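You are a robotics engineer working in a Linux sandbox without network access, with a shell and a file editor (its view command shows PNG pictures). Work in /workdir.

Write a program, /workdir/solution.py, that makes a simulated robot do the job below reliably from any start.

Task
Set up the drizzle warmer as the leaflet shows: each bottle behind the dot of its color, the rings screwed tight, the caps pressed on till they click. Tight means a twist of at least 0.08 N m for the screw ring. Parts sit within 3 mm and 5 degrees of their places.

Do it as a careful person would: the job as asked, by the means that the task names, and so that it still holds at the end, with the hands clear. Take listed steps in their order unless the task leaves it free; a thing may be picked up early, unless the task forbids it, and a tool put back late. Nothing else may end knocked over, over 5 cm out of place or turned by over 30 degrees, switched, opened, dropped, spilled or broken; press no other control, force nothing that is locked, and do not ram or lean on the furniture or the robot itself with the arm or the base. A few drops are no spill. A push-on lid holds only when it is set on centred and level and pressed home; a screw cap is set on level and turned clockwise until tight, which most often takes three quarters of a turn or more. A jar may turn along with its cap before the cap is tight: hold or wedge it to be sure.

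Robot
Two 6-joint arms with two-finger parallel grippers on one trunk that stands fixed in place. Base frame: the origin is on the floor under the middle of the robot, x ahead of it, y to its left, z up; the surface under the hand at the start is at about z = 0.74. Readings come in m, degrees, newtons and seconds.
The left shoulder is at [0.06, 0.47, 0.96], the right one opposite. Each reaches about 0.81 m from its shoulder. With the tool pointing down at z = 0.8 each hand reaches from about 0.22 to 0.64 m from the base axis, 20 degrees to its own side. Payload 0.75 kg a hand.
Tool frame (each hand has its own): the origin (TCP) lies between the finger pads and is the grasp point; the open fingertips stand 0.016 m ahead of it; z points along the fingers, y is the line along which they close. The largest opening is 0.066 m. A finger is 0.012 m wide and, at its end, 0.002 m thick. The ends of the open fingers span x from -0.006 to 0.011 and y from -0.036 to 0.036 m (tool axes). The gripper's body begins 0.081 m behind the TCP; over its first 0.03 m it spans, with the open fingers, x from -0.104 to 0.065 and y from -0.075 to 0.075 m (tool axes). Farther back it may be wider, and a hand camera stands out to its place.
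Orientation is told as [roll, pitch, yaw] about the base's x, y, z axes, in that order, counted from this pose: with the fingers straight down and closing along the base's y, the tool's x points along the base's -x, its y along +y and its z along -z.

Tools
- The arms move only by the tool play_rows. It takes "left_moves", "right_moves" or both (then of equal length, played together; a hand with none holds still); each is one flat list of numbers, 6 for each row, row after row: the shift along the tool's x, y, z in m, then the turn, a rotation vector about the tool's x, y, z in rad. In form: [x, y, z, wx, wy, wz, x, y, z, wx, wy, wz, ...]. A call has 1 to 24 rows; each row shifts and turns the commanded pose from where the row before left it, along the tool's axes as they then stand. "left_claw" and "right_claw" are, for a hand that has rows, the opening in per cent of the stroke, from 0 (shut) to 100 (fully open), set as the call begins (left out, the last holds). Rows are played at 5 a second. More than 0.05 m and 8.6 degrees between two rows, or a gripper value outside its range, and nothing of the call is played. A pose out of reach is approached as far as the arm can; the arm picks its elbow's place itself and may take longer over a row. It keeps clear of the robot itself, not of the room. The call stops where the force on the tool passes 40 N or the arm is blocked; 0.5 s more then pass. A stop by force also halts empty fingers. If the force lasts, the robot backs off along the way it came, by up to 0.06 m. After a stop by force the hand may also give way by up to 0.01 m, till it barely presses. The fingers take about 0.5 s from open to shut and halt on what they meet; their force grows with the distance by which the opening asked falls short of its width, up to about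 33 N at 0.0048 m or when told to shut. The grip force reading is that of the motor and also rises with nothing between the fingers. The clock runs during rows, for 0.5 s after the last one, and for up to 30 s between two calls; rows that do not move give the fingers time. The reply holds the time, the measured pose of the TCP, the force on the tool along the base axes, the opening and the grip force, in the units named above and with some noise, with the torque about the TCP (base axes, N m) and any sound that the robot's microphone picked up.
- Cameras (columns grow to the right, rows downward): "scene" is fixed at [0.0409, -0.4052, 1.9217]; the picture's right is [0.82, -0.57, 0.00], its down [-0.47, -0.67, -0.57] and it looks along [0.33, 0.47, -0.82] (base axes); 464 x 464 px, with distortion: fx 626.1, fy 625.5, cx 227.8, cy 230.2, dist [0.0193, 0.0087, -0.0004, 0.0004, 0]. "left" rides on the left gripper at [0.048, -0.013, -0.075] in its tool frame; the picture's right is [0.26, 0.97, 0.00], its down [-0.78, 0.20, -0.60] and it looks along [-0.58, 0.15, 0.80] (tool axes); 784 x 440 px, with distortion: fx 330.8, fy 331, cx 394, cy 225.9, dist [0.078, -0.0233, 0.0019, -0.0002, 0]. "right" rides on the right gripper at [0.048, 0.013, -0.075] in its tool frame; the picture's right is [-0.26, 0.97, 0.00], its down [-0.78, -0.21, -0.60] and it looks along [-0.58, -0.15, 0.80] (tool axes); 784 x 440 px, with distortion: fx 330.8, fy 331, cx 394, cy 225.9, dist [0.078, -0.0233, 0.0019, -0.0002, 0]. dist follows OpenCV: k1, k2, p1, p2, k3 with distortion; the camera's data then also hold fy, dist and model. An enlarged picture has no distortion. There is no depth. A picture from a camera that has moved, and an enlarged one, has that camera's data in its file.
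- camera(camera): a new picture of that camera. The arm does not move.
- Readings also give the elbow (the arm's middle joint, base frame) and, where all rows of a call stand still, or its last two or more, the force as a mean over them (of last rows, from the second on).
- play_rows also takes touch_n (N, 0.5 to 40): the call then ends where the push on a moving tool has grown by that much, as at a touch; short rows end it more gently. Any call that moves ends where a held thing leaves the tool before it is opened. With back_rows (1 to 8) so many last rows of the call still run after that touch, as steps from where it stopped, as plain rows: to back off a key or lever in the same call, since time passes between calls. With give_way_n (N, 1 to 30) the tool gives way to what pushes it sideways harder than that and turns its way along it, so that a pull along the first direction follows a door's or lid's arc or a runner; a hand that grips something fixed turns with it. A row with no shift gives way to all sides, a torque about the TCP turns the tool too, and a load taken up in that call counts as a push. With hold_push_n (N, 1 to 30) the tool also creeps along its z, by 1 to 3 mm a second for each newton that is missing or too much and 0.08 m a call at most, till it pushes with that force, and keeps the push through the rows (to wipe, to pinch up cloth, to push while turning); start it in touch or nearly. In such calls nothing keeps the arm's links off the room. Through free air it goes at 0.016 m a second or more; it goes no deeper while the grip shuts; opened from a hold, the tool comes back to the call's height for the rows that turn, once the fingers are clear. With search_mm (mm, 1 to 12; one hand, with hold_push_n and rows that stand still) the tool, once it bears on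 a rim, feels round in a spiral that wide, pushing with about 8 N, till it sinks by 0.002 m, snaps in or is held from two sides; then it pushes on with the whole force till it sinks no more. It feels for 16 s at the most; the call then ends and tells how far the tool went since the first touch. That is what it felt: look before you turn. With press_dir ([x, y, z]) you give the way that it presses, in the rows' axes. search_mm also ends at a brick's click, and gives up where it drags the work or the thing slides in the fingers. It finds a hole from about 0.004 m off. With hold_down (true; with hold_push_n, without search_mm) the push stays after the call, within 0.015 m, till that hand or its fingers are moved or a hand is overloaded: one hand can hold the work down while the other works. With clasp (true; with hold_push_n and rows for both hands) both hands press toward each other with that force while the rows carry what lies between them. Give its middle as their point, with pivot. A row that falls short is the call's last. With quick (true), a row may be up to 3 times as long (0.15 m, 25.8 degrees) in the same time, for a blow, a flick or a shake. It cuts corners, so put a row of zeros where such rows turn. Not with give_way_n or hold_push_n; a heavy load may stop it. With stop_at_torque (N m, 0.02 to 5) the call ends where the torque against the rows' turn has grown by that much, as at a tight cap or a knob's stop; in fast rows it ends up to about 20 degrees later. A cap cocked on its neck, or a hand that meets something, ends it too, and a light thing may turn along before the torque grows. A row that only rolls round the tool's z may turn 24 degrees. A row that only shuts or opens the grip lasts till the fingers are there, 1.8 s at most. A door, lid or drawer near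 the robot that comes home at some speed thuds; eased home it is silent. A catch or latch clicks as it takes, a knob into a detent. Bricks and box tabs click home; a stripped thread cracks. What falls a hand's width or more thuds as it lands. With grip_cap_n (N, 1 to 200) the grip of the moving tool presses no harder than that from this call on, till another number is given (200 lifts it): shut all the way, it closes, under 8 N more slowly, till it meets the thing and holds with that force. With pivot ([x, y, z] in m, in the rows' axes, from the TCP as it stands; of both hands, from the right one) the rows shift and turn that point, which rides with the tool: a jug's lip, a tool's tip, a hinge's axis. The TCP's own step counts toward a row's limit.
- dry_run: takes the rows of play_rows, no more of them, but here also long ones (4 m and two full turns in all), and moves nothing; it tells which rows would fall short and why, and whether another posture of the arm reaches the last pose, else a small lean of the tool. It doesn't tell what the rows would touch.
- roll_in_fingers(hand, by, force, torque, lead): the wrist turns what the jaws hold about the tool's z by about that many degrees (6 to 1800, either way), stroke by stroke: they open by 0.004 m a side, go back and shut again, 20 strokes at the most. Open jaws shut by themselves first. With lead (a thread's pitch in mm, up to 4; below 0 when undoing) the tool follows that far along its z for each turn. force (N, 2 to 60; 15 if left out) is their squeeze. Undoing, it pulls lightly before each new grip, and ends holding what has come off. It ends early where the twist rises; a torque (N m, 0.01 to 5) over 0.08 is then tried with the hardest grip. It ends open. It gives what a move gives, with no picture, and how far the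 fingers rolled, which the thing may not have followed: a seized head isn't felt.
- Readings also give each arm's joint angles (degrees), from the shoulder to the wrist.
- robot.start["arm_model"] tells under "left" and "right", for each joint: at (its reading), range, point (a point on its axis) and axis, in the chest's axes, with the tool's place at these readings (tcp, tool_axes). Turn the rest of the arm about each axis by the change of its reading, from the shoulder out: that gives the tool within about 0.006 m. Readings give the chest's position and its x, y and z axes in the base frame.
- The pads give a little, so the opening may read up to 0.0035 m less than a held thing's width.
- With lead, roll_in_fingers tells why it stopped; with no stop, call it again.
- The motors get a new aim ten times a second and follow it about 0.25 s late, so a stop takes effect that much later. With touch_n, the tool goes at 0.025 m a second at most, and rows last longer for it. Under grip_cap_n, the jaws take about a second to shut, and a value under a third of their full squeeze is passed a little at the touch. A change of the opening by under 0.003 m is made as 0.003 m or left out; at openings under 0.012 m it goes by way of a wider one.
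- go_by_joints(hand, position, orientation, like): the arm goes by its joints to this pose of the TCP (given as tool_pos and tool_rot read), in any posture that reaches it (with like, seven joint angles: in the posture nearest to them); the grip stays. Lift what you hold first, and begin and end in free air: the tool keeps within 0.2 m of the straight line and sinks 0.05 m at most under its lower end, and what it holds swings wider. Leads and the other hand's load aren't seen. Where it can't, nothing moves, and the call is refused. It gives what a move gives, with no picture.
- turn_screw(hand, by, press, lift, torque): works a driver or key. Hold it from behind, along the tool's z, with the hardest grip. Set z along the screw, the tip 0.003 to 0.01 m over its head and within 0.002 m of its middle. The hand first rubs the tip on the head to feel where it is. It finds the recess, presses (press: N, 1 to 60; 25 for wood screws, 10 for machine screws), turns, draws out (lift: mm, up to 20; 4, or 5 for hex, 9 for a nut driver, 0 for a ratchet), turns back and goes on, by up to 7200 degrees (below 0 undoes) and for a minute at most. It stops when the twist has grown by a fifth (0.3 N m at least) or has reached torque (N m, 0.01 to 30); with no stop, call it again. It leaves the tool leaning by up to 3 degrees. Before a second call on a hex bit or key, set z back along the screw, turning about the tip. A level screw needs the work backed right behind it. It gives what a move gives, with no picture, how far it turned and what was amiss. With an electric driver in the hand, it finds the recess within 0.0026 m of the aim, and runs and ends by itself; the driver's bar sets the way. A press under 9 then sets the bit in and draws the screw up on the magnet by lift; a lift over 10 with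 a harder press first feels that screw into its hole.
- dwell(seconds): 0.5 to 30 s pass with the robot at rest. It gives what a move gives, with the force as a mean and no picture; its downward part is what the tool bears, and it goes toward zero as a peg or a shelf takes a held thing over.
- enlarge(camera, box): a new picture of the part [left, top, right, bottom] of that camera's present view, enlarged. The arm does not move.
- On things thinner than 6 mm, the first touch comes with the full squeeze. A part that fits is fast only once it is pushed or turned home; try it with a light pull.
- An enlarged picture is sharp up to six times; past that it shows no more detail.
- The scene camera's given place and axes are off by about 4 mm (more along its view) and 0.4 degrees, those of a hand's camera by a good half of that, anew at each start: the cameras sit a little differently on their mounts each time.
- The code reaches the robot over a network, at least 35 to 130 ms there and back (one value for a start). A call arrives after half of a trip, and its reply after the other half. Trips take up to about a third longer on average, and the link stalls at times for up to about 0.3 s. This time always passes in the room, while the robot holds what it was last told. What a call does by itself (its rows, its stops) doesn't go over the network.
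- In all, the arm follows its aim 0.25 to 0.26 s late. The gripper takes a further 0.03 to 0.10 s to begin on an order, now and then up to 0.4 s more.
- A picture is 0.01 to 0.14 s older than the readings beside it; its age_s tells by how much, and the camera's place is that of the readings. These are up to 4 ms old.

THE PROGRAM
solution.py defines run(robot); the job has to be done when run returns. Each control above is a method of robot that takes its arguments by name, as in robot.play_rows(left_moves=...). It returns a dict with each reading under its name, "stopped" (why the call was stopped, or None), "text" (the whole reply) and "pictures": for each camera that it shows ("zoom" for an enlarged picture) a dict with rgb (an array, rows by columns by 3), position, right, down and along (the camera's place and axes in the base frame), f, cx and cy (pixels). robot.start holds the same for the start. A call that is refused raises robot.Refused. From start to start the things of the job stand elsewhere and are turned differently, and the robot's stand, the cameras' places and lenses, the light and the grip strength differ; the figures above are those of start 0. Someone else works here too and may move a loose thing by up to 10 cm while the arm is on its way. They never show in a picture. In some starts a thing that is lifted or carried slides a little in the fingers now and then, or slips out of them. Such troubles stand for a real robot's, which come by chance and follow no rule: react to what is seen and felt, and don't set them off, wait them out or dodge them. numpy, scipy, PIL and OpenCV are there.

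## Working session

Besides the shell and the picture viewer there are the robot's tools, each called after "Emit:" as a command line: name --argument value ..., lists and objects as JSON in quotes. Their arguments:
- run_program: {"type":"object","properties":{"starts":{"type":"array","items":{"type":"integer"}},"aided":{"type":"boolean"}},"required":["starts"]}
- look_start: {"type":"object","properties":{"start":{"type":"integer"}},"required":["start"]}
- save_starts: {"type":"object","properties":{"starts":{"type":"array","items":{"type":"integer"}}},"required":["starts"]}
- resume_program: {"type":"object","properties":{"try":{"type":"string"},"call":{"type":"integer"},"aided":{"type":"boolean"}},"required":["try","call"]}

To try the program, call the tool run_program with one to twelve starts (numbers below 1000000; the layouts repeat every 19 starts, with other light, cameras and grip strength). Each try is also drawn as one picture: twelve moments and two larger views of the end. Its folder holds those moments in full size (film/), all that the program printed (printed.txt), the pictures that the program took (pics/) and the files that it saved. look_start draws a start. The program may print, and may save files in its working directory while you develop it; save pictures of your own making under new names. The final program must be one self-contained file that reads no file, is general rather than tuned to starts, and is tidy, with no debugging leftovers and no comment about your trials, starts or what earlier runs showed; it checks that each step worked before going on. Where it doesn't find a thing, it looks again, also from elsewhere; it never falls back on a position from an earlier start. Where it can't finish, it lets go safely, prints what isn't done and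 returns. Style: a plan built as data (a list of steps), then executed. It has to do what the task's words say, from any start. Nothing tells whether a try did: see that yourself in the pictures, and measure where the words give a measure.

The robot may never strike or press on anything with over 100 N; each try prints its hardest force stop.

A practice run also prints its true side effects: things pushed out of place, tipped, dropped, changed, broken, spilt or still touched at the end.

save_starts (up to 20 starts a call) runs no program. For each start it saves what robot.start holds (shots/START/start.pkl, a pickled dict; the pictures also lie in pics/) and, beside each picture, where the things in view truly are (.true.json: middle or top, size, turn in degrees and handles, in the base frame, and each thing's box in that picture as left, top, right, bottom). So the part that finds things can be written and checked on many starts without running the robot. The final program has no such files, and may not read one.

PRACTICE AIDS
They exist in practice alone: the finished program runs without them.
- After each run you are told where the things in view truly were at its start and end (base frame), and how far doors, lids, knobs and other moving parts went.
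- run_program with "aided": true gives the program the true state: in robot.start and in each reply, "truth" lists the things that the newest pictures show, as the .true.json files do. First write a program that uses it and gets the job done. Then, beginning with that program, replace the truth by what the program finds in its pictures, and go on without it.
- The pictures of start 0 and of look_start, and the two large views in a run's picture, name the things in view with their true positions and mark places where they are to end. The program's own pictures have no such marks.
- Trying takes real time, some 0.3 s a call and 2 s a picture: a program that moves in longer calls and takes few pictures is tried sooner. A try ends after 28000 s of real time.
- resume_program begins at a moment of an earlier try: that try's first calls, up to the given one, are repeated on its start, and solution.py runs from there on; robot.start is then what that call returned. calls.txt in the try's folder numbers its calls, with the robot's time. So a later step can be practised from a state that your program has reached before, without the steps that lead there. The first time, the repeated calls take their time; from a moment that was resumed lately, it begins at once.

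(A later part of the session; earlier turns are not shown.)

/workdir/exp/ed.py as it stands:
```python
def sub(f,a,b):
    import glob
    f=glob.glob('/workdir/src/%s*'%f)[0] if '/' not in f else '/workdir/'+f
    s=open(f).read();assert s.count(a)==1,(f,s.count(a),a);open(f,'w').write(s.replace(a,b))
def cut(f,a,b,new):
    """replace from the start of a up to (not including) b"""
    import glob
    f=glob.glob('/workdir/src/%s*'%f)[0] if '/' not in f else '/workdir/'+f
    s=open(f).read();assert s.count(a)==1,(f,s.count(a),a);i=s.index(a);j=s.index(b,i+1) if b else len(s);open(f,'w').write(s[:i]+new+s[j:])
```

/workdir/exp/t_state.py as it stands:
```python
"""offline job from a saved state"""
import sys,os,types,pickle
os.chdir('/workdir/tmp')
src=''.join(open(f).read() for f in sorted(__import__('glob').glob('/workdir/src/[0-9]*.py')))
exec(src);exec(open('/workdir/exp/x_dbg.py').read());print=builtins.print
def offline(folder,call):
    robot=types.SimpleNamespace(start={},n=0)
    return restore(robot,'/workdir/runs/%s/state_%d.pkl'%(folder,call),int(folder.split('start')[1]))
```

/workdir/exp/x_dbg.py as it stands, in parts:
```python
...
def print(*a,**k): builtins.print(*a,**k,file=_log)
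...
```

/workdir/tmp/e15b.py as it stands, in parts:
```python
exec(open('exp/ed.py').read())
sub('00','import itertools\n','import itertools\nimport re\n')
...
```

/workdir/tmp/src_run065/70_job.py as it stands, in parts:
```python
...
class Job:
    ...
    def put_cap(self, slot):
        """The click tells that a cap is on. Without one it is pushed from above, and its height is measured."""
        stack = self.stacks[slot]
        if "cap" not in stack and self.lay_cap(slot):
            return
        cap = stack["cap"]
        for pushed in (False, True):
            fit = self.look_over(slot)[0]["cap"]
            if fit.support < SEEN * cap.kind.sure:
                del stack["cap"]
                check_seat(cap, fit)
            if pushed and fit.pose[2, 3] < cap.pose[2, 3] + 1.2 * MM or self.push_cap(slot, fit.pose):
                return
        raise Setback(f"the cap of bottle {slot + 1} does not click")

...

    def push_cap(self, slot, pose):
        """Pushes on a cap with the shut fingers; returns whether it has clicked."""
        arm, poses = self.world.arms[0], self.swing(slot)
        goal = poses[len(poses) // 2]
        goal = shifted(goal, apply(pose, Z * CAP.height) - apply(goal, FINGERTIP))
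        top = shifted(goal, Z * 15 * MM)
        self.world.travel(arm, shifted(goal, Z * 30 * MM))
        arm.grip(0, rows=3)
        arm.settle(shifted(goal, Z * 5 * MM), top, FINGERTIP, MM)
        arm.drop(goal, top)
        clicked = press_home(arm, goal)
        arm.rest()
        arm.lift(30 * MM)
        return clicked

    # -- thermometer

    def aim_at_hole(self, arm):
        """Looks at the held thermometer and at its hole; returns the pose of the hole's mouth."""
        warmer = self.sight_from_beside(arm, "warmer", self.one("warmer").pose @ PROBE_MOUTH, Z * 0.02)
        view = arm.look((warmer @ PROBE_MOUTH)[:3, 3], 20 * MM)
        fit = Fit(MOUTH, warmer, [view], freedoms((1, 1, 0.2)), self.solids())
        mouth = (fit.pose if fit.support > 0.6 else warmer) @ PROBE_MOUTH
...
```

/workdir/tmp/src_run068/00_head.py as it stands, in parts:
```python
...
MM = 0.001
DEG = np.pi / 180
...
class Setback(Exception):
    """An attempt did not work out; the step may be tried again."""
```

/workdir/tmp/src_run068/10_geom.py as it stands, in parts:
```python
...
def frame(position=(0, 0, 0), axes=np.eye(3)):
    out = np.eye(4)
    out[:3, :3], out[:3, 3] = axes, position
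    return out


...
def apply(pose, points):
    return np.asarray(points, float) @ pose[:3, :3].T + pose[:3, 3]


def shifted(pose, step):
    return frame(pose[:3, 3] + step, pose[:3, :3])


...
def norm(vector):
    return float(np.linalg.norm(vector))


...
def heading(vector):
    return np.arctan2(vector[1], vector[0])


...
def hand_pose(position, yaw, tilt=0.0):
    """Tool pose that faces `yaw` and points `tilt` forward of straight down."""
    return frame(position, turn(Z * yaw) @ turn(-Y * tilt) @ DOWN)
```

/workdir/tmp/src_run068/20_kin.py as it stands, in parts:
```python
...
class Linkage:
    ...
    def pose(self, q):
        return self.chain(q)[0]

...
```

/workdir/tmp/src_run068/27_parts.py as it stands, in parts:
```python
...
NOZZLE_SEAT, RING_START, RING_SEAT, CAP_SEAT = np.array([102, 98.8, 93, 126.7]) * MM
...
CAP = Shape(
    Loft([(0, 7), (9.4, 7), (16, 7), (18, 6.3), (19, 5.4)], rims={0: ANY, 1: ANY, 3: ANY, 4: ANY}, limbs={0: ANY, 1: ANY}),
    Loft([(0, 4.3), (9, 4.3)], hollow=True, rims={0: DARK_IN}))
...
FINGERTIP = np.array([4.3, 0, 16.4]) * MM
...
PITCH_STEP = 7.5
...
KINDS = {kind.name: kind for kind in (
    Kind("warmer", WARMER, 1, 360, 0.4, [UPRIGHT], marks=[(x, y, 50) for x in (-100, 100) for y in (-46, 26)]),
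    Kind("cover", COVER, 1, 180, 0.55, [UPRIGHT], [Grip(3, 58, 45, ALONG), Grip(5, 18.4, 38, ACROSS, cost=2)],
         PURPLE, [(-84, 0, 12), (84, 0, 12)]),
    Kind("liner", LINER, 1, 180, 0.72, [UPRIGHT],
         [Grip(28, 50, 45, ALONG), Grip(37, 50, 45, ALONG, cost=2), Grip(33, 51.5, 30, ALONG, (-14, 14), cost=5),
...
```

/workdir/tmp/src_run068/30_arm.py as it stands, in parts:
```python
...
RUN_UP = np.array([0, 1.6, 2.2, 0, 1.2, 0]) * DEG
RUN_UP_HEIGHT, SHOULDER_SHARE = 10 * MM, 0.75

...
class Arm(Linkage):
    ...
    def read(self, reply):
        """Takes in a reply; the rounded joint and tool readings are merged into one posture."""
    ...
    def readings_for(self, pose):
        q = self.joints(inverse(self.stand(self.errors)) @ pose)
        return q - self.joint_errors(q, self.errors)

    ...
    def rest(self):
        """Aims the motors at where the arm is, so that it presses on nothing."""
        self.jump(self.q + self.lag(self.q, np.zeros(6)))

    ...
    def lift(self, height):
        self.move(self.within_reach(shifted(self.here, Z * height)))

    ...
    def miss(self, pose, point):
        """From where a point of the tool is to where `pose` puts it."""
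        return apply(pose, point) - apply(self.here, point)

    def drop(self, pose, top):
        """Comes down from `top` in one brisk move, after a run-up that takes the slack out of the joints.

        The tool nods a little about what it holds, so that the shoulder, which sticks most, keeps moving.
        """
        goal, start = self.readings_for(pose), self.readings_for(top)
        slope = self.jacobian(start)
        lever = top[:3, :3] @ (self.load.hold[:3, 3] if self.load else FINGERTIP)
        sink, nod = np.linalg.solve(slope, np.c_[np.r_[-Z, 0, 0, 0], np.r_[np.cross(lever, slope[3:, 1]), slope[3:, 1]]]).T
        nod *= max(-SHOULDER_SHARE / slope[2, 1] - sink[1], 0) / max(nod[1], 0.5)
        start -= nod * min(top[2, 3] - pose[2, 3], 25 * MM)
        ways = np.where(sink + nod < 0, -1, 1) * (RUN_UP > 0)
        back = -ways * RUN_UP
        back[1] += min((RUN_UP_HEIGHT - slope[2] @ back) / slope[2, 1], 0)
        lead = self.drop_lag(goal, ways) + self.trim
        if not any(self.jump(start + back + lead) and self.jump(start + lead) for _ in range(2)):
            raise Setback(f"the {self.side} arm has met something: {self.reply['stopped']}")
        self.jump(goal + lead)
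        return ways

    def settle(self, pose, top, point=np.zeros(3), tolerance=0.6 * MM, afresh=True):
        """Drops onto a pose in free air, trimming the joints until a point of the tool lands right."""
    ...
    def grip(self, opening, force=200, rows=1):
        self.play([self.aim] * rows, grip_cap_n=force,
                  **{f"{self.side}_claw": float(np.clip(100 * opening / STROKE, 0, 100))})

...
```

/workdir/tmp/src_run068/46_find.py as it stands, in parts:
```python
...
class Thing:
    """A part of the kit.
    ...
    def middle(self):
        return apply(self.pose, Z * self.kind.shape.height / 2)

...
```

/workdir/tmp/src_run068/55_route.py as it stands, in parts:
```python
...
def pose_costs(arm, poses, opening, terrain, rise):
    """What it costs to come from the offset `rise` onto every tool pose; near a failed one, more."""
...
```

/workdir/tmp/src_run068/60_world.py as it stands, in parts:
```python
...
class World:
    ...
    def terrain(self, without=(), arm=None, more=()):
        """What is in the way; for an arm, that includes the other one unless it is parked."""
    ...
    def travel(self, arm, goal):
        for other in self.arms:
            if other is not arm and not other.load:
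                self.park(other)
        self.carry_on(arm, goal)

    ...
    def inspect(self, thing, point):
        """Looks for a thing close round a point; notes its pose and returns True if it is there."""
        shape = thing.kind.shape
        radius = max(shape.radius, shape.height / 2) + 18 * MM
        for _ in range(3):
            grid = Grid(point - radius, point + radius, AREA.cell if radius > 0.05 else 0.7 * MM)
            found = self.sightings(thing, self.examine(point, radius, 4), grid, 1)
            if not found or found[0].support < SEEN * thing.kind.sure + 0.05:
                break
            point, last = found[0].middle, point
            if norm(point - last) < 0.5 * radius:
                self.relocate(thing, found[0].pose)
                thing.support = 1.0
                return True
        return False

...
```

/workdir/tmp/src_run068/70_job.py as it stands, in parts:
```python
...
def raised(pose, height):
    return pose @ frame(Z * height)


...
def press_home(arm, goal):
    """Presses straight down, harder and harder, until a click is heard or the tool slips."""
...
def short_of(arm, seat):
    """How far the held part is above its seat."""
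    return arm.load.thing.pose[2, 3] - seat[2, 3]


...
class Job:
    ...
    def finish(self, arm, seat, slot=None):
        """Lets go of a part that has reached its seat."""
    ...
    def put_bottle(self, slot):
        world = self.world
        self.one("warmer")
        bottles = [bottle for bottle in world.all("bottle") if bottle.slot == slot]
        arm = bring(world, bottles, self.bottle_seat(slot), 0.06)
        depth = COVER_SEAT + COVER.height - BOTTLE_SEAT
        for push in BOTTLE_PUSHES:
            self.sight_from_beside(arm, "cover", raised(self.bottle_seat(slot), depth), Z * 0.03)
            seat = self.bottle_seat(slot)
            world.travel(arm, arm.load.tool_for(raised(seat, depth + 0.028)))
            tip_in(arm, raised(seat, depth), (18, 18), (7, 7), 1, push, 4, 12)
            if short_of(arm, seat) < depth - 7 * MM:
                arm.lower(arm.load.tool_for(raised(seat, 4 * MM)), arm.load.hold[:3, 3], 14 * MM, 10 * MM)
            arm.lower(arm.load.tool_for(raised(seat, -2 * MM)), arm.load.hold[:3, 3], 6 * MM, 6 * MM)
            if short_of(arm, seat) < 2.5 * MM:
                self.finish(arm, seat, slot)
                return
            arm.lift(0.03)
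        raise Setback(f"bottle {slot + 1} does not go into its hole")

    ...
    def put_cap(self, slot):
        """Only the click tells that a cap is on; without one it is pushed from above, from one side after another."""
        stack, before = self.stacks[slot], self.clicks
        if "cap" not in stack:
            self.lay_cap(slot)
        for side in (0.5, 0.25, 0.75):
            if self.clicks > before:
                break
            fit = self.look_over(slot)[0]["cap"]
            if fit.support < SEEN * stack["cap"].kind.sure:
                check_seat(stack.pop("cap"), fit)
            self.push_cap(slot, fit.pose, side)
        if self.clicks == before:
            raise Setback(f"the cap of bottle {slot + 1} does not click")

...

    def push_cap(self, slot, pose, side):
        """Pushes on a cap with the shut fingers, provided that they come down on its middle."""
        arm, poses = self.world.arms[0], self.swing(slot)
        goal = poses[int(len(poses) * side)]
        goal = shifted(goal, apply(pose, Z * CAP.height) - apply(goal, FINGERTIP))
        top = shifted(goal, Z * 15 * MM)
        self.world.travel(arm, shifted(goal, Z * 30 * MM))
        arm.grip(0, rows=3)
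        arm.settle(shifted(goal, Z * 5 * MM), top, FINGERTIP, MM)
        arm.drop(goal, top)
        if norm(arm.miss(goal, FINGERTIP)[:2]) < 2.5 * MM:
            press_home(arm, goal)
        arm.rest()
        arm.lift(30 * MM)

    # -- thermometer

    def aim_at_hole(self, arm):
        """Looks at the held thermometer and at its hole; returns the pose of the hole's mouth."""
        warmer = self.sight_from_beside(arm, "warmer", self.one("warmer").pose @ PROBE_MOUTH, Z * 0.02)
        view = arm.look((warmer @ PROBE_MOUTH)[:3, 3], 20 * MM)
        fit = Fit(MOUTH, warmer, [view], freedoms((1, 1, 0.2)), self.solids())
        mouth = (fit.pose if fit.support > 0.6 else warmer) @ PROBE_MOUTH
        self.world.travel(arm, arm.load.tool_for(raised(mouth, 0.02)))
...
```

```bash
cd /workdir && cat > tmp/e1.py <<'EOF'
exec(open('exp/ed.py').read())
sub('30','''        start -= nod * min(top[2, 3] - pose[2, 3], 25 * MM)
''','''        start -= nod * min(top[2, 3] - pose[2, 3], 25 * MM, MOST_NOD / max(abs(nod).max(), 1))
''')
sub('30','RUN_UP_HEIGHT, SHOULDER_SHARE = 10 * MM, 0.75','RUN_UP_HEIGHT, SHOULDER_SHARE, MOST_NOD = 10 * MM, 0.75, 6 * DEG')
sub('70','''        for side in (0.5, 0.25, 0.75):
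''','''        for _ in range(3):
''')
sub('70','self.push_cap(slot, fit.pose, side)','self.push_cap(slot, fit.pose)')
cut('70','    def push_cap(self','    # -- thermometer','''    def push_cap(self, slot, pose):
        """Pushes on a cap with the lower corner of the shut fingers, provided that it comes down on its middle."""
        world, arm = self.world, self.world.arms[0]
        crown, corner = apply(pose, Z * CAP.height), FINGERTIP + X * 4.5 * MM
        poses = np.array([hand_pose(crown, heading(crown - arm.shoulder) + yaw * DEG, pitch * DEG) @ frame(-corner)
                          for yaw in range(-60, 61, 15) for pitch in np.arange(1, 7) * PITCH_STEP])
        costs = pose_costs(arm, poses, 0, world.terrain(list(self.stacks[slot].values())), Z * 0.035)
        if not np.isfinite(costs.min()):
            raise Setback(f"the fingers cannot reach the cap of bottle {slot + 1}")
        goal = poses[costs.argmin()]
        top = shifted(goal, Z * 15 * MM)
        arm.shunned.append(goal)
        arm.grip(0, rows=3)
        world.travel(arm, shifted(goal, Z * 30 * MM))
        arm.settle(shifted(goal, Z * 5 * MM), top, corner, MM)
        arm.drop(goal, top)
        if norm(arm.miss(goal, corner)[:2]) < 2.5 * MM:
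            press_home(arm, goal)
        arm.rest()
        arm.lift(30 * MM)

''')
sub('70','''            if short_of(arm, seat) < 2.5 * MM:
                self.finish(arm, seat, slot)
                return
            arm.lift(0.045)''','''            if short_of(arm, seat) < 9 * MM:
                self.finish(arm, seat, slot)
                return
            arm.lift(0.045)''')
EOF
python tmp/e1.py; grep -n "def hand_pose" -A8 src/*.py; sed -n 1,344p src/60_world.py
```

```text
src/10_geom.py:80:def hand_pose(position, yaw, tilt=0.0):
src/10_geom.py-81-    """Tool pose that faces `yaw` and points `tilt` forward of straight down."""
src/10_geom.py-82-    return frame(position, turn(Z * yaw) @ turn(-Y * tilt) @ DOWN)
src/10_geom.py-83-
src/10_geom.py-84-
# ---------------------------------------------------------------------------------------------
# The work place: what is where, and moving about in it
# ---------------------------------------------------------------------------------------------

# Tool poses (x, y, z; yaw, tilt, lean in degrees) that show the whole table and exercise all joints.
SURVEY = {
    "left": [(0.26, 0.12, 1.08, -90, -20, 20), (0.30, 0.26, 1.00, -30, -20, 0), (0.26, 0.26, 1.04, 0, -10, -10),
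             (0.30, 0.44, 1.00, -10, -10, -20), (0.44, 0.34, 1.04, 10, -20, 0), (0.48, 0.08, 1.08, 70, -10, -20),
             (0.48, 0.32, 1.04, 90, -20, -20), (0.50, 0.46, 1.04, 100, -10, 10), (0.32, 0.54, 1.00, 10, -10, 10),
             (0.56, 0.57, 1.08, -90, -20, 0), (0.60, 0.38, 1.05, -120, -20, 0), (0.56, 0.20, 1.08, -150, -20, 20),
             (0.48, 0.18, 1.08, -150, -20, 0), (0.26, 0.57, 1.00, -90, -10, 0)],
    "right": [(0.54, -0.30, 1.06, 110, 10, 0), (0.48, -0.24, 1.04, 140, -10, 10), (0.48, -0.12, 1.04, 160, -20, 0),
              (0.38, -0.22, 1.08, 100, -10, -10), (0.26, -0.20, 1.00, 80, 0, 0), (0.36, -0.08, 1.00, 40, 0, -15),
              (0.26, 0.02, 1.00, 0, -10, 10), (0.44, -0.06, 1.08, -50, -20, 20)]}
PARKING = np.array([0.22, 0, 0.1])
CLUTTER_HEIGHT = 48
WALL_GAP = 0.03
LEDGES = (WARMER_TOP, COVER_SEAT + COVER.height)


def colour_at(views, point, radius):
    """Median log colour of a level disc, relative to the table's tint."""
    disc = point + lattice(*[(-0.6, -0.2, 0.2, 0.6)] * 2, [0]) * radius / MM
    colours = [np.median(view.colours_at(disc), axis=0) - view.arm.table_tint for view in best_views(views, point, 4)]
    return np.median(colours, axis=0) if colours else np.zeros(3)


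class World:
    def __init__(self, robot):
        self.arms = [Arm(robot, side) for side in SURVEY]
        self.things, self.wall = [], np.inf
        self.clutter, self.table = np.zeros(AREA.shape, np.uint16), np.ones(AREA.shape, bool)

    def all(self, name):
        return [thing for thing in self.things if thing.kind.name == name]

    def under(self, thing):
        """The parts of the bottle on which a thing sits, if it does."""
        return [other for other in self.things if other.placed and not other.kind.shape.long
                and norm((other.middle - thing.middle)[:2]) < 15 * MM]

    def terrain(self, without=(), arm=None, more=()):
        """What is in the way; for an arm, that includes the other one unless it is parked."""
        heights = self.clutter.copy()
        for other in self.arms:
            if arm not in (None, other) and not other.parked:
                points, pads = arm_points(other, other.here[None], other.opening)
                for point, pad, row, column in zip(points[0], pads + 0.025, *AREA.cells(points[0])):
                    cv2.circle(heights, (int(column), int(row)), int(pad / AREA.cell), 1000, -1)
        held = [other.load.thing for other in self.arms if other.load]
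        return Terrain(heights, [thing for thing in (*self.things, *more) if thing not in (*without, *held)], self.wall)

    # -- moving about

    def way(self, arm, goal):
        """Tool poses that lead up, across and down to a goal, no higher than need be."""
        terrain, start = self.terrain(arm=arm), arm.here
        for detour, height in itertools.product((0, 0.12, 0.2), np.arange(min(start[2, 3], goal[2, 3]), 1.15, 0.02)):
            up, over = (shifted(pose, Z * max(height - pose[2, 3], 0)) for pose in (start, goal))
            aside = [shifted(pose, -Y * max(pose[1, 3] + detour - self.wall, 0)) for pose in (up, over)]
            stops = [arm.within_reach(pose) for pose in (up, *aside, over)]
            postures = np.array([arm.readings_for(pose) for pose in stops])
            sweep = np.vstack([np.linspace(a, b, int(abs(b - a).max() / (4 * DEG)) + (4 if norm(b - a) else 1))
                               for a, b in zip(postures, postures[1:])])
            if terrain.passable(arm, np.array([arm.tool_pose(q, arm.errors) for q in sweep])):
                return stops
        raise Setback(f"the {arm.side} arm finds no free way")

    def travel(self, arm, goal):
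        for other in self.arms:
            if other is not arm and not other.load:
                self.park(other)
        self.carry_on(arm, goal)

    def stand_offs(self, arm, pose, offset, sight, hiders):
        """Tool poses that hold the part beside a pose, clear of everything; the best views of `sight` come first."""
        tool, terrain, load, options = shifted(arm.load.tool_for(pose), offset), self.terrain(), arm.load, []
        for step in lattice((-20, 20, 55), (-70, -35, 0, 35, 70), [0]) @ turn(Z * yaw_of(tool)).T:
            goals = (arm.within_reach(shifted(tool, step + Z * more)) for more in np.arange(0, 0.2, 0.015))
            goal = next((goal for goal in goals if terrain.passable(arm, goal[None])), None)
            if goal is not None:
                seen = Outline(*sight.solid, arm.view_from(goal), [*hiders, (load.thing.kind.shape, goal @ load.hold)])
                worth = (1 / (np.linalg.norm((seen.points - pose[:3, 3])[:, :2], axis=1) + 5 * MM)).sum()
                options.append((8 * norm((goal - tool)[:3, 3]) - np.log(worth + 1), goal))
        return [goal for _, goal in sorted(options, key=lambda option: option[0])]

    def carry_on(self, arm, goal):
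        goal = arm.within_reach(goal)
        up, *across = self.way(arm, goal)
        arm.parked = False
        if up[2, 3] > arm.here[2, 3] + 4 * MM:
            arm.move(up)
        for last, stop in zip([up] + across, across):
            if norm(difference(stop, last)) > 1e-6 and not arm.go(arm.readings_for(stop)):
                raise Setback(f"the {arm.side} arm was stopped on its way: {arm.reply['stopped']}")
        if goal[2, 3] < across[-1][2, 3] - 4 * MM:
            arm.move(goal)

    def park(self, arm):
        if not arm.parked:
            if arm.here[2, 3] < 1.0:
                arm.move(arm.within_reach(shifted(arm.here, Z * (1.0 - arm.here[2, 3]))))
            parking = hand_pose(arm.shoulder + PARKING, 0)
            if arm.here[1, 3] > self.wall - 0.15:
                arm.go(arm.readings_for(arm.within_reach(shifted(arm.here, Y * (self.wall - 0.15 - arm.here[1, 3])))))
            arm.go(arm.readings_for(parking))
            arm.parked = True

    # -- taking stock

    def photograph(self):
        views = []
        for arm in self.arms[::-1]:
            self.park(arm)
        for arm in self.arms:
            arm.grip(STROKE)
            arm.parked = False
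            for x, y, z, yaw, tilt, lean in SURVEY[arm.side]:
                arm.jump(arm.joints(frame((x, y, z), turn(Z * yaw * DEG) @ turn(X * lean * DEG) @ turn(-Y * tilt * DEG) @ DOWN)))
                views.append(arm.look())
            self.park(arm)
        return views

    def take_stock(self, views):
        """Calibrates the arms on the views and finds the kit in them."""
        for arm in self.arms:
            arm.finger_sights = []
            arm.sight_fingers([view for view in views if view.arm is arm][:8])
        for gate, slack in ((8 * DEG, 20), (0.5 * DEG, 2)):
            points, sightings = feature_tracks(views, gate)
            adjust_bundle(self.arms, views, points, sightings, slack=slack)
        for arm in self.arms:
            arm.table_tint = table_tint([view for view in views if view.arm is arm])
        self.things = []
        self.find_kinds(Search(views, AREA), ("warmer", "cover", "liner", "stand", "bottle", "ring"))
        marked = [thing for thing in self.things if len(thing.kind.marks) and thing.support > thing.kind.sure]
        marks, mark_sightings = landmark_tracks(marked, views)
        everything, heights = np.vstack([points, marks]), [TABLE + m[2] for thing in marked for m in thing.kind.marks]
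        misses = adjust_bundle(self.arms, views, everything,
                               np.vstack([sightings, mark_sightings + [0, len(points), 0, 0, 0]]), heights, slack=3)
        for thing in self.things:
            thing.pose[2, 3] = TABLE
            thing.pose = Fit(thing.kind.shape, thing.pose, best_views(views, thing.middle, 6), on_table(thing, 3)).pose
        firm = np.bincount(sightings[:, 1].astype(int), misses[:len(sightings)] > 1.5) == 0
        self.map_clutter(views, everything[:len(points)][firm])
        self.find_kinds(self.search(views, AREA), ("cap", "thermometer", "nozzle"))

    def find_kinds(self, search, names):
        for kind in (KINDS[name] for name in names):
            self.things += search.find(kind, self.things, kind.count, kind.rests[:2 if kind.name == "cap" else 1])

    def search(self, views, grid):
        """A search that keeps to the table and leaves out the bulky things which are no part of the kit."""
        search, cells = Search(views, grid), AREA.cells(grid.floor)
        search.rule_out(grid.grown((self.clutter[cells] > 0) | ~self.table[cells], 2 * MM))
        return search

    def map_clutter(self, views, points):
        """Finds the table's edges and the bulky things that stand on it; tall ones are taken as slopes."""
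        bare, seen = bare_map(views, AREA, self.things)
        clear = AREA.grown(AREA.grown((bare > 0.8) & (seen > 0.1), -15 * MM), 15 * MM)
        rows, columns = (np.nonzero(clear.mean(axis) > 0.12)[0] for axis in (1, 0))
        self.table = np.zeros(AREA.shape, bool)
        self.table[:rows.max(), columns.min():] = True
        self.wall = AREA.floor[rows.max(), 0, 1] + WALL_GAP
        foreign = ndimage.binary_fill_holes((bare < 0.3) & (seen > 0.1) & AREA.grown(self.table, -8 * MM))
        blobs, count = ndimage.label(AREA.grown(AREA.grown(foreign, -19 * MM), 21 * MM))
        self.clutter = (ndimage.binary_fill_holes(blobs) * CLUTTER_HEIGHT).astype(np.uint16)
        high = points[points[:, 2] > TABLE + 0.025]
        for label in range(1, count + 1):
            own = high[blobs[AREA.cells(high)] == label]
            if len(own) > 15 and np.percentile(own[:, 2], 80) > TABLE + CLUTTER_HEIGHT * MM:
                weights = np.ones(len(own))
                for _ in range(8):
                    plane = np.linalg.lstsq(np.c_[own[:, :2], np.ones(len(own))] * weights[:, None], own[:, 2] * weights)[0]
                    weights = 1 / np.hypot(own[:, :2] @ plane[:2] + plane[2] - own[:, 2], 5 * MM)
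                cells = AREA.grown(blobs == label, 6 * MM)
                self.clutter[cells] = np.clip((AREA.floor[cells][:, :2] @ plane[:2] + plane[2] - TABLE) / MM + 12, 12, 290)

    def match_colours(self, views):
        """Gives every bottle the slot behind the dot that is most like the dot on its top."""
        bottles, warmer = self.all("bottle"), self.all("warmer")[0]
        dots = np.array([colour_at(views, apply(warmer.pose, np.array([x, DOT_Y, 50]) * MM), DOT_RADIUS * MM) for x in SLOT_X])
        tops = np.array([colour_at(views, apply(bottle.pose, Z * BOTTLE.height), 4 * MM) for bottle in bottles])
        gaps = np.linalg.norm((tops - tops.mean(0))[:, None] - (dots - dots.mean(0)), axis=2)
        for bottle, slot in zip(bottles, min(itertools.permutations(range(4)), key=lambda p: gaps[range(4), p].sum())):
            bottle.slot = slot

    # -- looking closer

    def examine(self, point, radius, count=3, arms=None):
        """Views of the surroundings of a point, from directions as different as can be reached."""
        best = None
        for arm in arms or [arm for arm in self.arms if not arm.load]:
            terrain = self.terrain(arm=arm if arms else None)
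            turns = np.array([hand_pose(np.zeros(3), yaw * DEG, tilt * DEG)
                              for yaw in range(0, 360, 15) for tilt in (-18, -3, 12, 27)] * 3)
            spans = np.repeat([0.14 + radius, 0.2 + radius, 0.28 + radius], len(turns) // 3)
            cameras = turns @ arm.mount
            rays = cameras[:, :3, 2]
            poses = turns.copy()
            poses[:, :3, 3] = point - rays * spans[:, None] - cameras[:, :3, 3]
            costs = strain(arm, poses) + 12 * spans + 4 * np.maximum(0.7 + rays[:, 2], 0)
            fine = np.isfinite(costs)
            if fine.any():
                sight = point - rays[fine, None] * np.linspace(0.045, 0.2, 20)[:, None]
                costs[fine] += np.where(terrain.room(arm, poses[fine], STROKE) > 13 * MM, 0, np.inf)
                costs[fine] += 4 * (terrain.gaps(sight).min(1) < 5 * MM)
            chosen, total = [], 0.0
            for _ in range(count):
                apart = np.arccos(np.clip((rays @ rays[chosen].T).max(1, initial=0), -1, 1))
                worth = 6 * np.minimum(apart, 1) - costs
                chosen.append(worth.argmax())
                total += worth.max()
            if np.isfinite(total) and (best is None or total > best[0]):
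                best = (total, arm, sorted(poses[chosen], key=lambda pose: arm.joints(pose)[5]))
        if best is None:
            raise Setback("no camera can be brought near enough")
        _, arm, poses = best
        views = []
        for pose in poses:
            self.travel(arm, pose)
            if arm.opening < STROKE - 3 * MM:
                arm.grip(STROKE)
            views.append(arm.look(point, radius))
        return views

    def sightings(self, thing, views, grid, count):
        """Where a thing may be, the likeliest first: on the table or, after a fall, on or against the warmer."""
        kind, others, middle = thing.kind, self.others(thing), grid.floor.mean((0, 1))
        found = self.search(views, grid).find(kind, others, count)
        if kind.holds and not (found and found[0].support > kind.sure):
            poses = slanted_poses(kind.shape, views, middle) if kind.shape.long else []
            strays = []
            for stray in (Thing(kind, pose) for pose in [*poses, thing.seat] if pose is not None):
                fit = Fit(kind.shape, stray.pose, views, anyhow(stray, 1.5), solids_round(stray, others))
                strays.append(Thing(kind, fit.pose, fit.support - 0.05))
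            if not kind.shape.long:
                search = Search(views, grid)
                search.rule_out(~grid.under(self.all("warmer")[0], kind.shape.radius))
                strays += search.find(kind, [other for other in others if not other.kind.shape.long], 1,
                                      [shifted(rest, Z * ledge) for rest in kind.rests for ledge in LEDGES])
            found += sorted(strays, key=lambda stray: -stray.support)[:1]
        return sorted((guess for guess in found if guess.support > SEEN * kind.sure), key=lambda guess: -guess.support)

    def inspect(self, thing, point):
        """Looks for a thing close round a point; notes its pose and returns True if it is there."""
        shape = thing.kind.shape
        radius = max(shape.radius, shape.height / 2) + 18 * MM
        for _ in range(3):
            grid = Grid(point - radius, point + radius, AREA.cell if radius > 0.05 else 0.7 * MM)
            found = self.sightings(thing, self.examine(point, radius, 4), grid, 1)
            if not found or found[0].support < SEEN * thing.kind.sure + 0.05:
                break
            point, last = found[0].middle, point
            if norm(point - last) < 0.5 * radius:
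                self.relocate(thing, found[0].pose)
                thing.support = 1.0
                return True
        return False

    def others(self, thing):
        return [other for other in self.things if other is not thing and not other.lost
                and not (other.placed and thing.kind.name == "warmer")]

    def relocate(self, thing, pose):
        """Notes a thing's new pose; what is set up in the warmer goes along with it."""
        if thing.kind.name == "warmer":
            for other in self.things:
                if other.placed:
                    other.pose = pose @ inverse(thing.pose) @ other.pose
        thing.pose, thing.lost = pose, False

    def find_again(self, thing):
        """Looks for a thing where it was, then round about, then all over the table."""
        last, shape = thing.middle, thing.kind.shape
        thing.lost = True
        ground = Terrain(self.clutter, self.others(thing), self.wall).layers[(*AREA.cells(last), 0)] * MM
        last[2] = min(last[2], TABLE + ground + shape.height / 2)
        if self.inspect(thing, last):
            return
        reach = 0.12 + max(shape.radius, shape.height / 2)
        for wide in (False, True):
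            if wide:
                guesses = self.search(self.photograph(), AREA).find(thing.kind, self.others(thing), 3)
            else:
                views = self.examine(np.r_[last[:2], TABLE], 0.13, 5)
                guesses = self.sightings(thing, views, Grid(last - reach, last + reach, AREA.cell), 3)
            if any(guess.support > SEEN * thing.kind.sure and self.inspect(thing, guess.middle) for guess in guesses):
                return
        raise Setback(f"a {thing.kind.name} is nowhere to be seen")

    def find_lost(self):
        for thing in self.things:
            if thing.lost:
                self.find_again(thing)

    def free_spots(self, thing, terrain, count):
        """Places to which a thing at the origin may be shifted with room round it; those within easy reach first."""
        outline = Grid((-0.15, -0.15), (0.15, 0.15), AREA.cell).under(thing, 18 * MM).astype(np.float32)
        free = (self.table & (terrain.layers[..., 0] == 0)).astype(np.float32)
        room = cv2.filter2D(free, -1, outline, borderType=cv2.BORDER_CONSTANT) > outline.sum() - 0.5
        spots = AREA.floor[room][::7]
        middle = np.c_[np.full(len(spots), 0.34), np.clip(spots[:, 1], -0.02, 0.06)]
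        chosen = []
        spots = spots[np.argsort(np.linalg.norm((spots[:, :2] - middle) * [1, 0.6], axis=1))]
        while len(spots) and len(chosen) < count:
            chosen.append(spots[0])
            spots = spots[np.linalg.norm(spots - spots[0], axis=1) > 0.06]
        return chosen

    def stations(self, thing):
        """Choices for every place and way in which a thing may be set down in between."""
        kind, terrain = thing.kind, self.terrain([thing])
        standing = [rest for rest in kind.rests if rest[2, 2] > 0.9]
        lying = [rest for rest in kind.rests if abs(rest[2, 2]) < 0.9 and thing.pose[2, 2] < 0.9]
        yaws = np.arange(0, 2 * np.pi, 15 * DEG)
        rests = [flat(0, 0, 0, yaw) @ rest for some, turns in ((standing, yaws[:12 if kind.shape.long else 1]), (lying, yaws[::2]))
                 for rest in some for yaw in turns]
        return [Choices(self.arms, kind, shifted(rest, spot), terrain, 0.04) for rest in rests
                for spot in self.free_spots(Thing(kind, rest), terrain, 5 if kind.shape.long else 16)]

    def best_move(self, things, seat, rise, bearers=()):
        """The cheapest first move that brings one of some like things toward a seat."""
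        kind = things[0].kind
        finish = Choices(self.arms, kind, seat, self.terrain([*things, *bearers]), rise)
        starts = [Choices(self.arms, kind, thing.pose, self.terrain([thing, *self.under(thing)]), 0.05, 24 * DEG)
                  for thing in things]
        moves = [route(self.arms, thing, start, finish) for thing, start in zip(things, starts)]
        least = 3 * finish.cost.min() + HOP_COST
        if min(move.cost for move in moves) > least:
            easiest = int(np.argmin([start.cost.min() + 3 * lean_of(thing.pose) for thing, start in zip(things, starts)]))
            moves.append(route(self.arms, things[easiest], starts[easiest], finish, self.stations(things[easiest])))
        return min(moves, key=lambda move: move.cost)

    def clearing_move(self, thing, later):
        """The move that brings a thing to the front, if the things `later` would get in the way of it."""
        now = Choices(self.arms, thing.kind, thing.pose, self.terrain([thing]), 0.05)
        then = Choices(self.arms, thing.kind, thing.pose, self.terrain([thing, *self.all("bottle")], more=later), 0.05)
        if then.cost.min() > now.cost.min() + HOP_COST / 2:
            stations = self.stations(thing)
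            return route(self.arms, thing, now, min(stations, key=lambda s: s.cost[0].min()), stations, False)
```

```bash
cd /workdir && cat > exp/t_push.py <<'EOF'
exec(open('/workdir/exp/t_state.py').read())
import glob,re
for folder in sys.argv[1:]:
  calls=sorted(int(re.findall(r'state_(\d+)',f)[0]) for f in glob.glob('/workdir/runs/%s/state_*.pkl'%folder))
  job=offline(folder,calls[-1]);arm=job.world.arms[0];world=job.world
  for slot in range(4):
    st=job.stacks[slot]
    if 'cap' not in st:
      if 'bottle' not in st: continue
      cap=Thing(KINDS['cap'],raised(st['bottle'].pose,CAP_SEAT));cap.placed=True;st['cap']=cap
    pose=st['cap'].pose
    crown, corner = apply(pose, Z * CAP.height), FINGERTIP + X * 4.5 * MM
    opts=[(yaw,pitch) for yaw in range(-60, 61, 15) for pitch in np.arange(1, 7) * PITCH_STEP]
    poses = np.array([hand_pose(crown, heading(crown - arm.shoulder) + yaw * DEG, pitch * DEG) @ frame(-corner) for yaw,pitch in opts])
    arm.shunned=[];out=[]
    for k in range(3):
      costs = pose_costs(arm, poses, 0, world.terrain(list(st.values())), Z * 0.035)
      b=costs.argmin();arm.shunned.append(poses[b]);out.append((opts[b][0],float(opts[b][1]),round(float(costs[b]),1),int(arm.readings_for(poses[b])[2]/DEG)))
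    print(folder,slot,out)
EOF
python exp/t_push.py 068_start142 068_start148 068_start154 068_start138 068_start146; cat exp/x_dbg.py | head -150
```

```text
068_start142 0 [(0, 7.5, 0.0, 83), (-60, 7.5, 0.3, 80), (60, 7.5, 0.3, 80)]
068_start142 1 [(0, 7.5, 0.0, 74), (-60, 7.5, 0.3, 71), (60, 7.5, 0.3, 71)]
068_start142 2 [(0, 7.5, 0.0, 63), (-60, 7.5, 0.2, 59), (60, 7.5, 0.2, 59)]
068_start142 3 [(0, 15.0, 0.2, 60), (-45, 15.0, 0.6, 53), (45, 15.0, 0.6, 53)]
068_start148 0 [(0, 15.0, 0.4, 52), (45, 22.5, 0.8, 54), (-45, 22.5, 0.9, 54)]
068_start148 1 [(0, 22.5, 0.5, 53), (45, 30.0, 1.3, 50), (-45, 30.0, 1.4, 50)]
068_start148 2 [(0, 30.0, 0.9, 52), (45, 45.0, 2.2, 52), (-45, 45.0, 2.2, 52)]
068_start148 3 [(0, 37.5, 1.6, 47), (30, 45.0, 3.6, 48), (-30, 45.0, 3.7, 48)]
068_start154 0 [(0, 22.5, 0.4, 59), (45, 30.0, 1.1, 57), (-45, 30.0, 1.2, 57)]
068_start154 1 [(0, 22.5, 0.4, 55), (45, 30.0, 1.2, 53), (-45, 30.0, 1.2, 53)]
068_start154 2 [(0, 30.0, 0.7, 61), (45, 37.5, 1.6, 54), (-45, 37.5, 1.6, 54)]
068_start154 3 [(0, 30.0, 0.8, 52), (45, 45.0, 2.2, 52), (-45, 45.0, 2.2, 52)]
068_start138 0 [(0, 7.5, 0.0, 89), (-60, 7.5, 0.2, 86), (60, 7.5, 0.3, 86)]
068_start138 1 [(0, 7.5, 0.0, 84), (-60, 7.5, 0.2, 81), (60, 7.5, 0.3, 81)]
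068_start138 2 [(0, 7.5, 0.0, 77), (-60, 7.5, 0.2, 74), (60, 7.5, 0.3, 74)]
068_start138 3 [(0, 7.5, 0.0, 69), (-60, 7.5, 0.2, 65), (60, 7.5, 0.3, 65)]
068_start146 0 [(0, 15.0, 0.2, 65), (60, 15.0, 0.4, 54), (-60, 15.0, 0.5, 54)]
068_start146 1 [(0, 15.0, 0.2, 57), (45, 22.5, 0.8, 59), (-45, 22.5, 0.8, 59)]
068_start146 2 [(0, 22.5, 0.4, 60), (45, 30.0, 1.1, 58), (-45, 30.0, 1.2, 58)]
068_start146 3 [(0, 30.0, 0.7, 61), (45, 37.5, 1.6, 54), (-45, 37.5, 1.6, 54)]


# ======== development diagnostics (not part of the final program) ========
import pickle, time, traceback
np.set_printoptions(precision=1,suppress=True,linewidth=220,floatmode='fixed',sign=' ')
import builtins
_log=open('log.txt','a',buffering=1)
def print(*a,**k): builtins.print(*a,**k,file=_log)
traceback.print_exc=lambda: print(traceback.format_exc())
class D: n=0;calls=0;truth={};job=None;pics=0;step='';heard=[];robot=None;clock=0
def _draw(fit,label):
    for o in fit.outlines[:2]:
        im=o.view.rgb.copy();gap,clear=o.nearest_edges(3);near=np.hypot(.7,.1*MM*o.view.scale(fit.pose[:3,3]))
        for s,g,c in zip(o.spots,gap,clear): cv2.circle(im,tuple((s*8).round().astype(int).tolist()),10,(0,255,0) if abs(g)<1.5*near and c>.4 else (255,0,0),-1,cv2.LINE_AA,3)
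        cv2.putText(im,'%d %s %.2f'%(D.n,label,fit.support),(4,20),0,.7,(255,255,0),2)
        cv2.imwrite('f%03d_%s%s.jpg'%(D.n,label,'' if o is fit.outlines[0] else '_b'),im[...,::-1],[1,85])
_Fit=Fit
class Fit(_Fit):
    def __init__(self,shape,pose,views,freedom,others=(),coarse=True):
        import sys;who=sys._getframe(1).f_code.co_name;who=sys._getframe(1).f_code.co_qualname.split('.')[0] if who[0]=='<' and 'check_hold' in sys._getframe(1).f_code.co_qualname else who;_Fit.__init__(self,shape,pose,views,freedom,others,coarse)
        if who in('find','fitted','landmark_tracks','take_stock','sight_fingers'): return
        D.n+=1;name=[k for k,v in globals().items() if v is shape][0].lower();d=difference(self.pose,pose)
        print('    f%d %s %s sup %.2f sh %.2f d'%(D.n,who,name,self.support,self.share),d[:3]/MM,d[3:]/DEG);_draw(self,who+'_'+name)
        if self.support<.5 or D.keep: pickle.dump(dict(name=name,pose=pose,freedom=freedom,views=[{k:x for k,x in v.__dict__.items() if k not in('arm','cache')} for v in views],others=[([k for k,v in globals().items() if v is s][0],p) for s,p in others]),open('f%03d.pkl'%D.n,'wb'))
D.keep=False;D.limit=4000;D.more=900
def truths(p,r=.02):
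    for t in D.truth or []:
        m=t.get('centre')
        if m is not None and norm(np.array(m[:2])-p[:2])<r: print('      TRUE',t['name'],t['centre'],t['yaw'],t['tilt'])
def _wrap(owner,name,after):
    f=owner[name] if isinstance(owner,dict) else getattr(owner,name)
    def g(*a,**k):
        r=f(*a,**k);after(r,*a,**k);return r
    owner.__setitem__(name,g) if isinstance(owner,dict) else setattr(owner,name,g)
def _note(a): return [l[:200] for l in a.reply['text'].split('\n') if not l.strip().startswith(('left_','right_','chest','clock'))]
def _force(a): return np.array(a.reply[a.side+'_wrist_force'])
def _read(r,a,reply):
    if reply is a.robot.start: return
    D.calls+=1;D.clock=reply['clock'];extra=[l for l in reply['text'].split('\n') if 'heard' in l]
    if (reply['stopped'] and 'torque' not in reply['stopped']) or extra: print('    !',D.robot.n,a.side,(reply['stopped'] or '')[:90],*extra)
_wrap(Arm,'read',_read)
_wrap(Arm,'settle',lambda r,a,pose,top,point=np.zeros(3),tolerance=.6*MM,afresh=True:norm(a.miss(pose,point))>tolerance and print('    settle left',a.miss(pose,point)/MM))
_wrap(Arm,'drop',lambda r,a,pose,top:norm(a.miss(pose,FINGERTIP))>4*MM and print('    drop miss',a.miss(pose,FINGERTIP)/MM))
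_wrap(Arm,'lower',lambda r,a,pose,point=np.zeros(3),*x,**k:print('    lower miss',a.miss(pose,point)/MM,'F',_force(a)))
_take=take
def take(w,m):
    print('  take',m.thing.kind.name,m.arm.side,m.thing.middle/MM,'lean %.0f pitch %.0f'%(lean_of(m.thing.pose)/DEG,m.hold.pitch/DEG),'*'*(m.hold.grip.cost>0),'cost %.1f'%m.cost,'->',m.station[:3,3]/MM if m.station is not None else 'seat','call',D.robot.n)
    try: _take(w,m)
    except Setback: print('    opening %.1f'%(m.arm.opening/MM));raise
    print('    took %.1f'%(m.arm.opening/MM),'off',(m.arm.load.hold-inverse(m.final.tool))[:3,3]/MM)
_wrap(globals(),'set_on',lambda r,a,pose,deep,att:print('    set_on',(a.load.thing.pose-pose)[:3,3]/MM,'F',_force(a)))
_wrap(globals(),'tip_in',lambda r,a,rim,*x:print('    tip_in',difference(a.load.thing.pose,rim)[:3]/MM,difference(a.load.thing.pose,rim)[3:]/DEG,'F',_force(a)))
def _turned(r,j,poses,*s,**k):
    a=j.world.arms[0];e=a.miss(poses[-1],Z*.011)/MM
    print(' %d%s:%.2f'%(len(poses),'s'*len(k),a.twist),e if norm(e)>2 else '',end='' if r else 'STOP')
_wrap(Job,'turn_through',_turned)
_wrap(Job,'screw_ring',lambda r,j,s,b:print(' turned %.0f'%(j.turned[s]/DEG)))
_ph=press_home
def press_home(a,goal):
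    b=a.clicks;pl=a.play
    def play(*x,**k):
        r=pl(*x,**k)
        if D.keep: print('      step',a.miss(goal,FINGERTIP)/MM,difference(goal,a.here)[3:]/DEG,'over',(a.here-a.aim)[:3,3]/MM,_force(a))
        return r
    a.play=play
    try: _ph(a,goal)
    finally: del a.play
    return a.clicks>b
_wrap(globals(),'press_home',lambda r,a,goal:print('    pressed',r,a.miss(goal,FINGERTIP)/MM,'over',(a.here-a.aim)[:3,3]/MM,_force(a)))
_wrap(Job,'look_over',lambda r,j,slot:(print('    yaw %.1f of %.1f'%(r[1]/DEG,yaw_of(j.one('cover').pose)/DEG)),truths(j.stacks[slot]['bottle'].middle)))
def _keep(views,name): pickle.dump(dict(views=[dict({k:x for k,x in v.__dict__.items() if k not in('arm','cache')},tint=v.arm.table_tint) for v in views],truth=D.truth),open(name,'wb'))
_wrap(World,'examine',lambda r,*a,**k:setattr(D,'views',r))
_wrap(World,'inspect',lambda r,w,t,p:r or _keep(D.views,'inspect_%d.pkl'%D.robot.n))
_wrap(World,'inspect',lambda r,w,t,p:print('  inspect',t.kind.name,p/MM,r,t.middle/MM,'lean %.0f'%(lean_of(t.pose)/DEG)))
_wrap(World,'take_stock',lambda r,w,v:print('  stock',' '.join('%s%d'%(t.kind.name[:3],t.support*100) for t in w.things),'wall %.3f'%w.wall))
_wrap(Search,'find',lambda r,s,k,*a:s.grid is not AREA and print('    find',k.name,[(round(t.support,2),round(lean_of(t.pose)/DEG)) for t in r]))
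import fcntl,ctypes,gc,resource
def _locked(owner,name):
    f=getattr(owner,name)
    def g(*a,**k):
        if D.lock: return f(*a,**k)
        D.lock=open('/workdir/tmp/heavy.lock');fcntl.flock(D.lock,fcntl.LOCK_EX)
        try: return f(*a,**k)
        finally:
            for v in a[1]: v.cache.clear()
            edge_directions.cache_clear();gc.collect();ctypes.CDLL('libc.so.6').malloc_trim(0);D.lock.close();D.lock=None
    setattr(owner,name,g)
D.lock=None;_locked(World,'take_stock');cv2.setNumThreads(1)
_attempt=attempt
def _save(job,name):
    names={id(t):i for i,t in enumerate(job.world.things)}
    pickle.dump(dict(arms=[dict({k:v for k,v in a.__dict__.items() if k not in('robot','lens','reply','load','lag','drop_lag')},lags=[{k:v for k,v in l.__dict__.items() if k!='linkage'} for l in(a.lag,a.drop_lag)],lens_data=dict(f=a.lens.focal[0],fy=a.lens.focal[1],cx=a.lens.centre[0],cy=a.lens.centre[1],dist=a.lens.bend)) for a in job.world.arms],things=[dict(t.__dict__,kind=t.kind.name) for t in job.world.things],
        world={k:getattr(job.world,k) for k in('wall','clutter','table')},stacks=[{k:names[id(t)] for k,t in s.items()} for s in job.stacks],job=dict(turned=job.turned),n=D.n),open(name,'wb'))
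def attempt(job,step):
    def action(*a):
        try: step.action(*a)
        except Setback: raise
        except Exception: traceback.print_exc();raise
    return _attempt(job,step._replace(action=action))
class Limit(BaseException): pass
class Counter:
    def __init__(s,r): s.r=r;s.n=0;s.start=r.start;s.Refused=r.Refused
    def __getattr__(s,k):
        f=getattr(s.r,k)
        def g(**a):
            s.n+=1
            try: r=f(**a)
            except s.Refused as e: print('    REFUSED',k,str(e)[:200]);raise
            if r.get('truth'): D.truth=r['truth']
            if s.n>D.limit: raise Limit('call limit')
            return r
        return g
_run=run
def run(robot):
    D.robot=Counter(robot);t=time.time()
    try: _run(D.robot)
    except BaseException: traceback.print_exc()
    print('calls',D.robot.n,'clock',D.clock,'real %.0f'%(time.time()-t));builtins.print(open('log.txt').read().split('\n')[-3][:150])
def restore(robot,name,start):
    """Job from a saved state (for resume_program)."""
    S=pickle.load(open(name,'rb'));S0=pickle.load(open('/workdir/shots/%d/start.pkl'%(start%19),'rb'))
    job=Job.__new__(Job);w=job.world=World.__new__(World);w.__dict__.update(S['world']);w.arms=[];D.n=S['n']
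    for d in S['arms']:
        a=Arm.__new__(Arm);a.__dict__.update(d);a.robot=robot;a.load=None;a.mirror=1 if a.side=='left' else -1;a.shunned=d.get('shunned',[]);a.clicks=0;a.reply=robot.start
        pic=dict(rgb=np.zeros((*a.picture_size[::-1],3),np.uint8),**d['lens_data']) if 'lens_data' in d else S0['pictures'][a.side]
        a.lag,a.drop_lag=Lag(a),Lag(a,DROP_BIAS)
        for l,s in zip((a.lag,a.drop_lag),d.get('lags',[])): l.__dict__.update(s)
        a.lens=View(pic,a);w.arms.append(a)
    w.things=[]
    for d in S['things']:
        t=Thing(KINDS[d['kind']],d['pose']);t.__dict__.update(dict(d,kind=KINDS[d['kind']]));w.things.append(t)
    job.stacks=[{k:w.things[i] for k,i in s.items()} for s in S['stacks']]
    job.turned=[0.]*4;job.drawn=False
    for k,v in S.get('job',{}).items(): setattr(job,k,v)
    return job
def resumed(folder,call,first,last=99):
    """Makes run() carry on with PLAN[first:last] from a saved state."""
    global run
    def run(robot):
        global Job
        D.robot=Counter(robot);D.robot.n=call;D.limit=call+D.more;t=time.time()
        job=restore(D.robot,'/workdir/runs/%s/state_%d.pkl'%(folder,call),int(folder.split('start')[1]))
        try:
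            if callable(first): first(job)
            else: work_off(job,PLAN[first:last])
        except BaseException: traceback.print_exc()
        print('calls',D.robot.n,'clock',D.clock,'real %.0f'%(time.time()-t))
```

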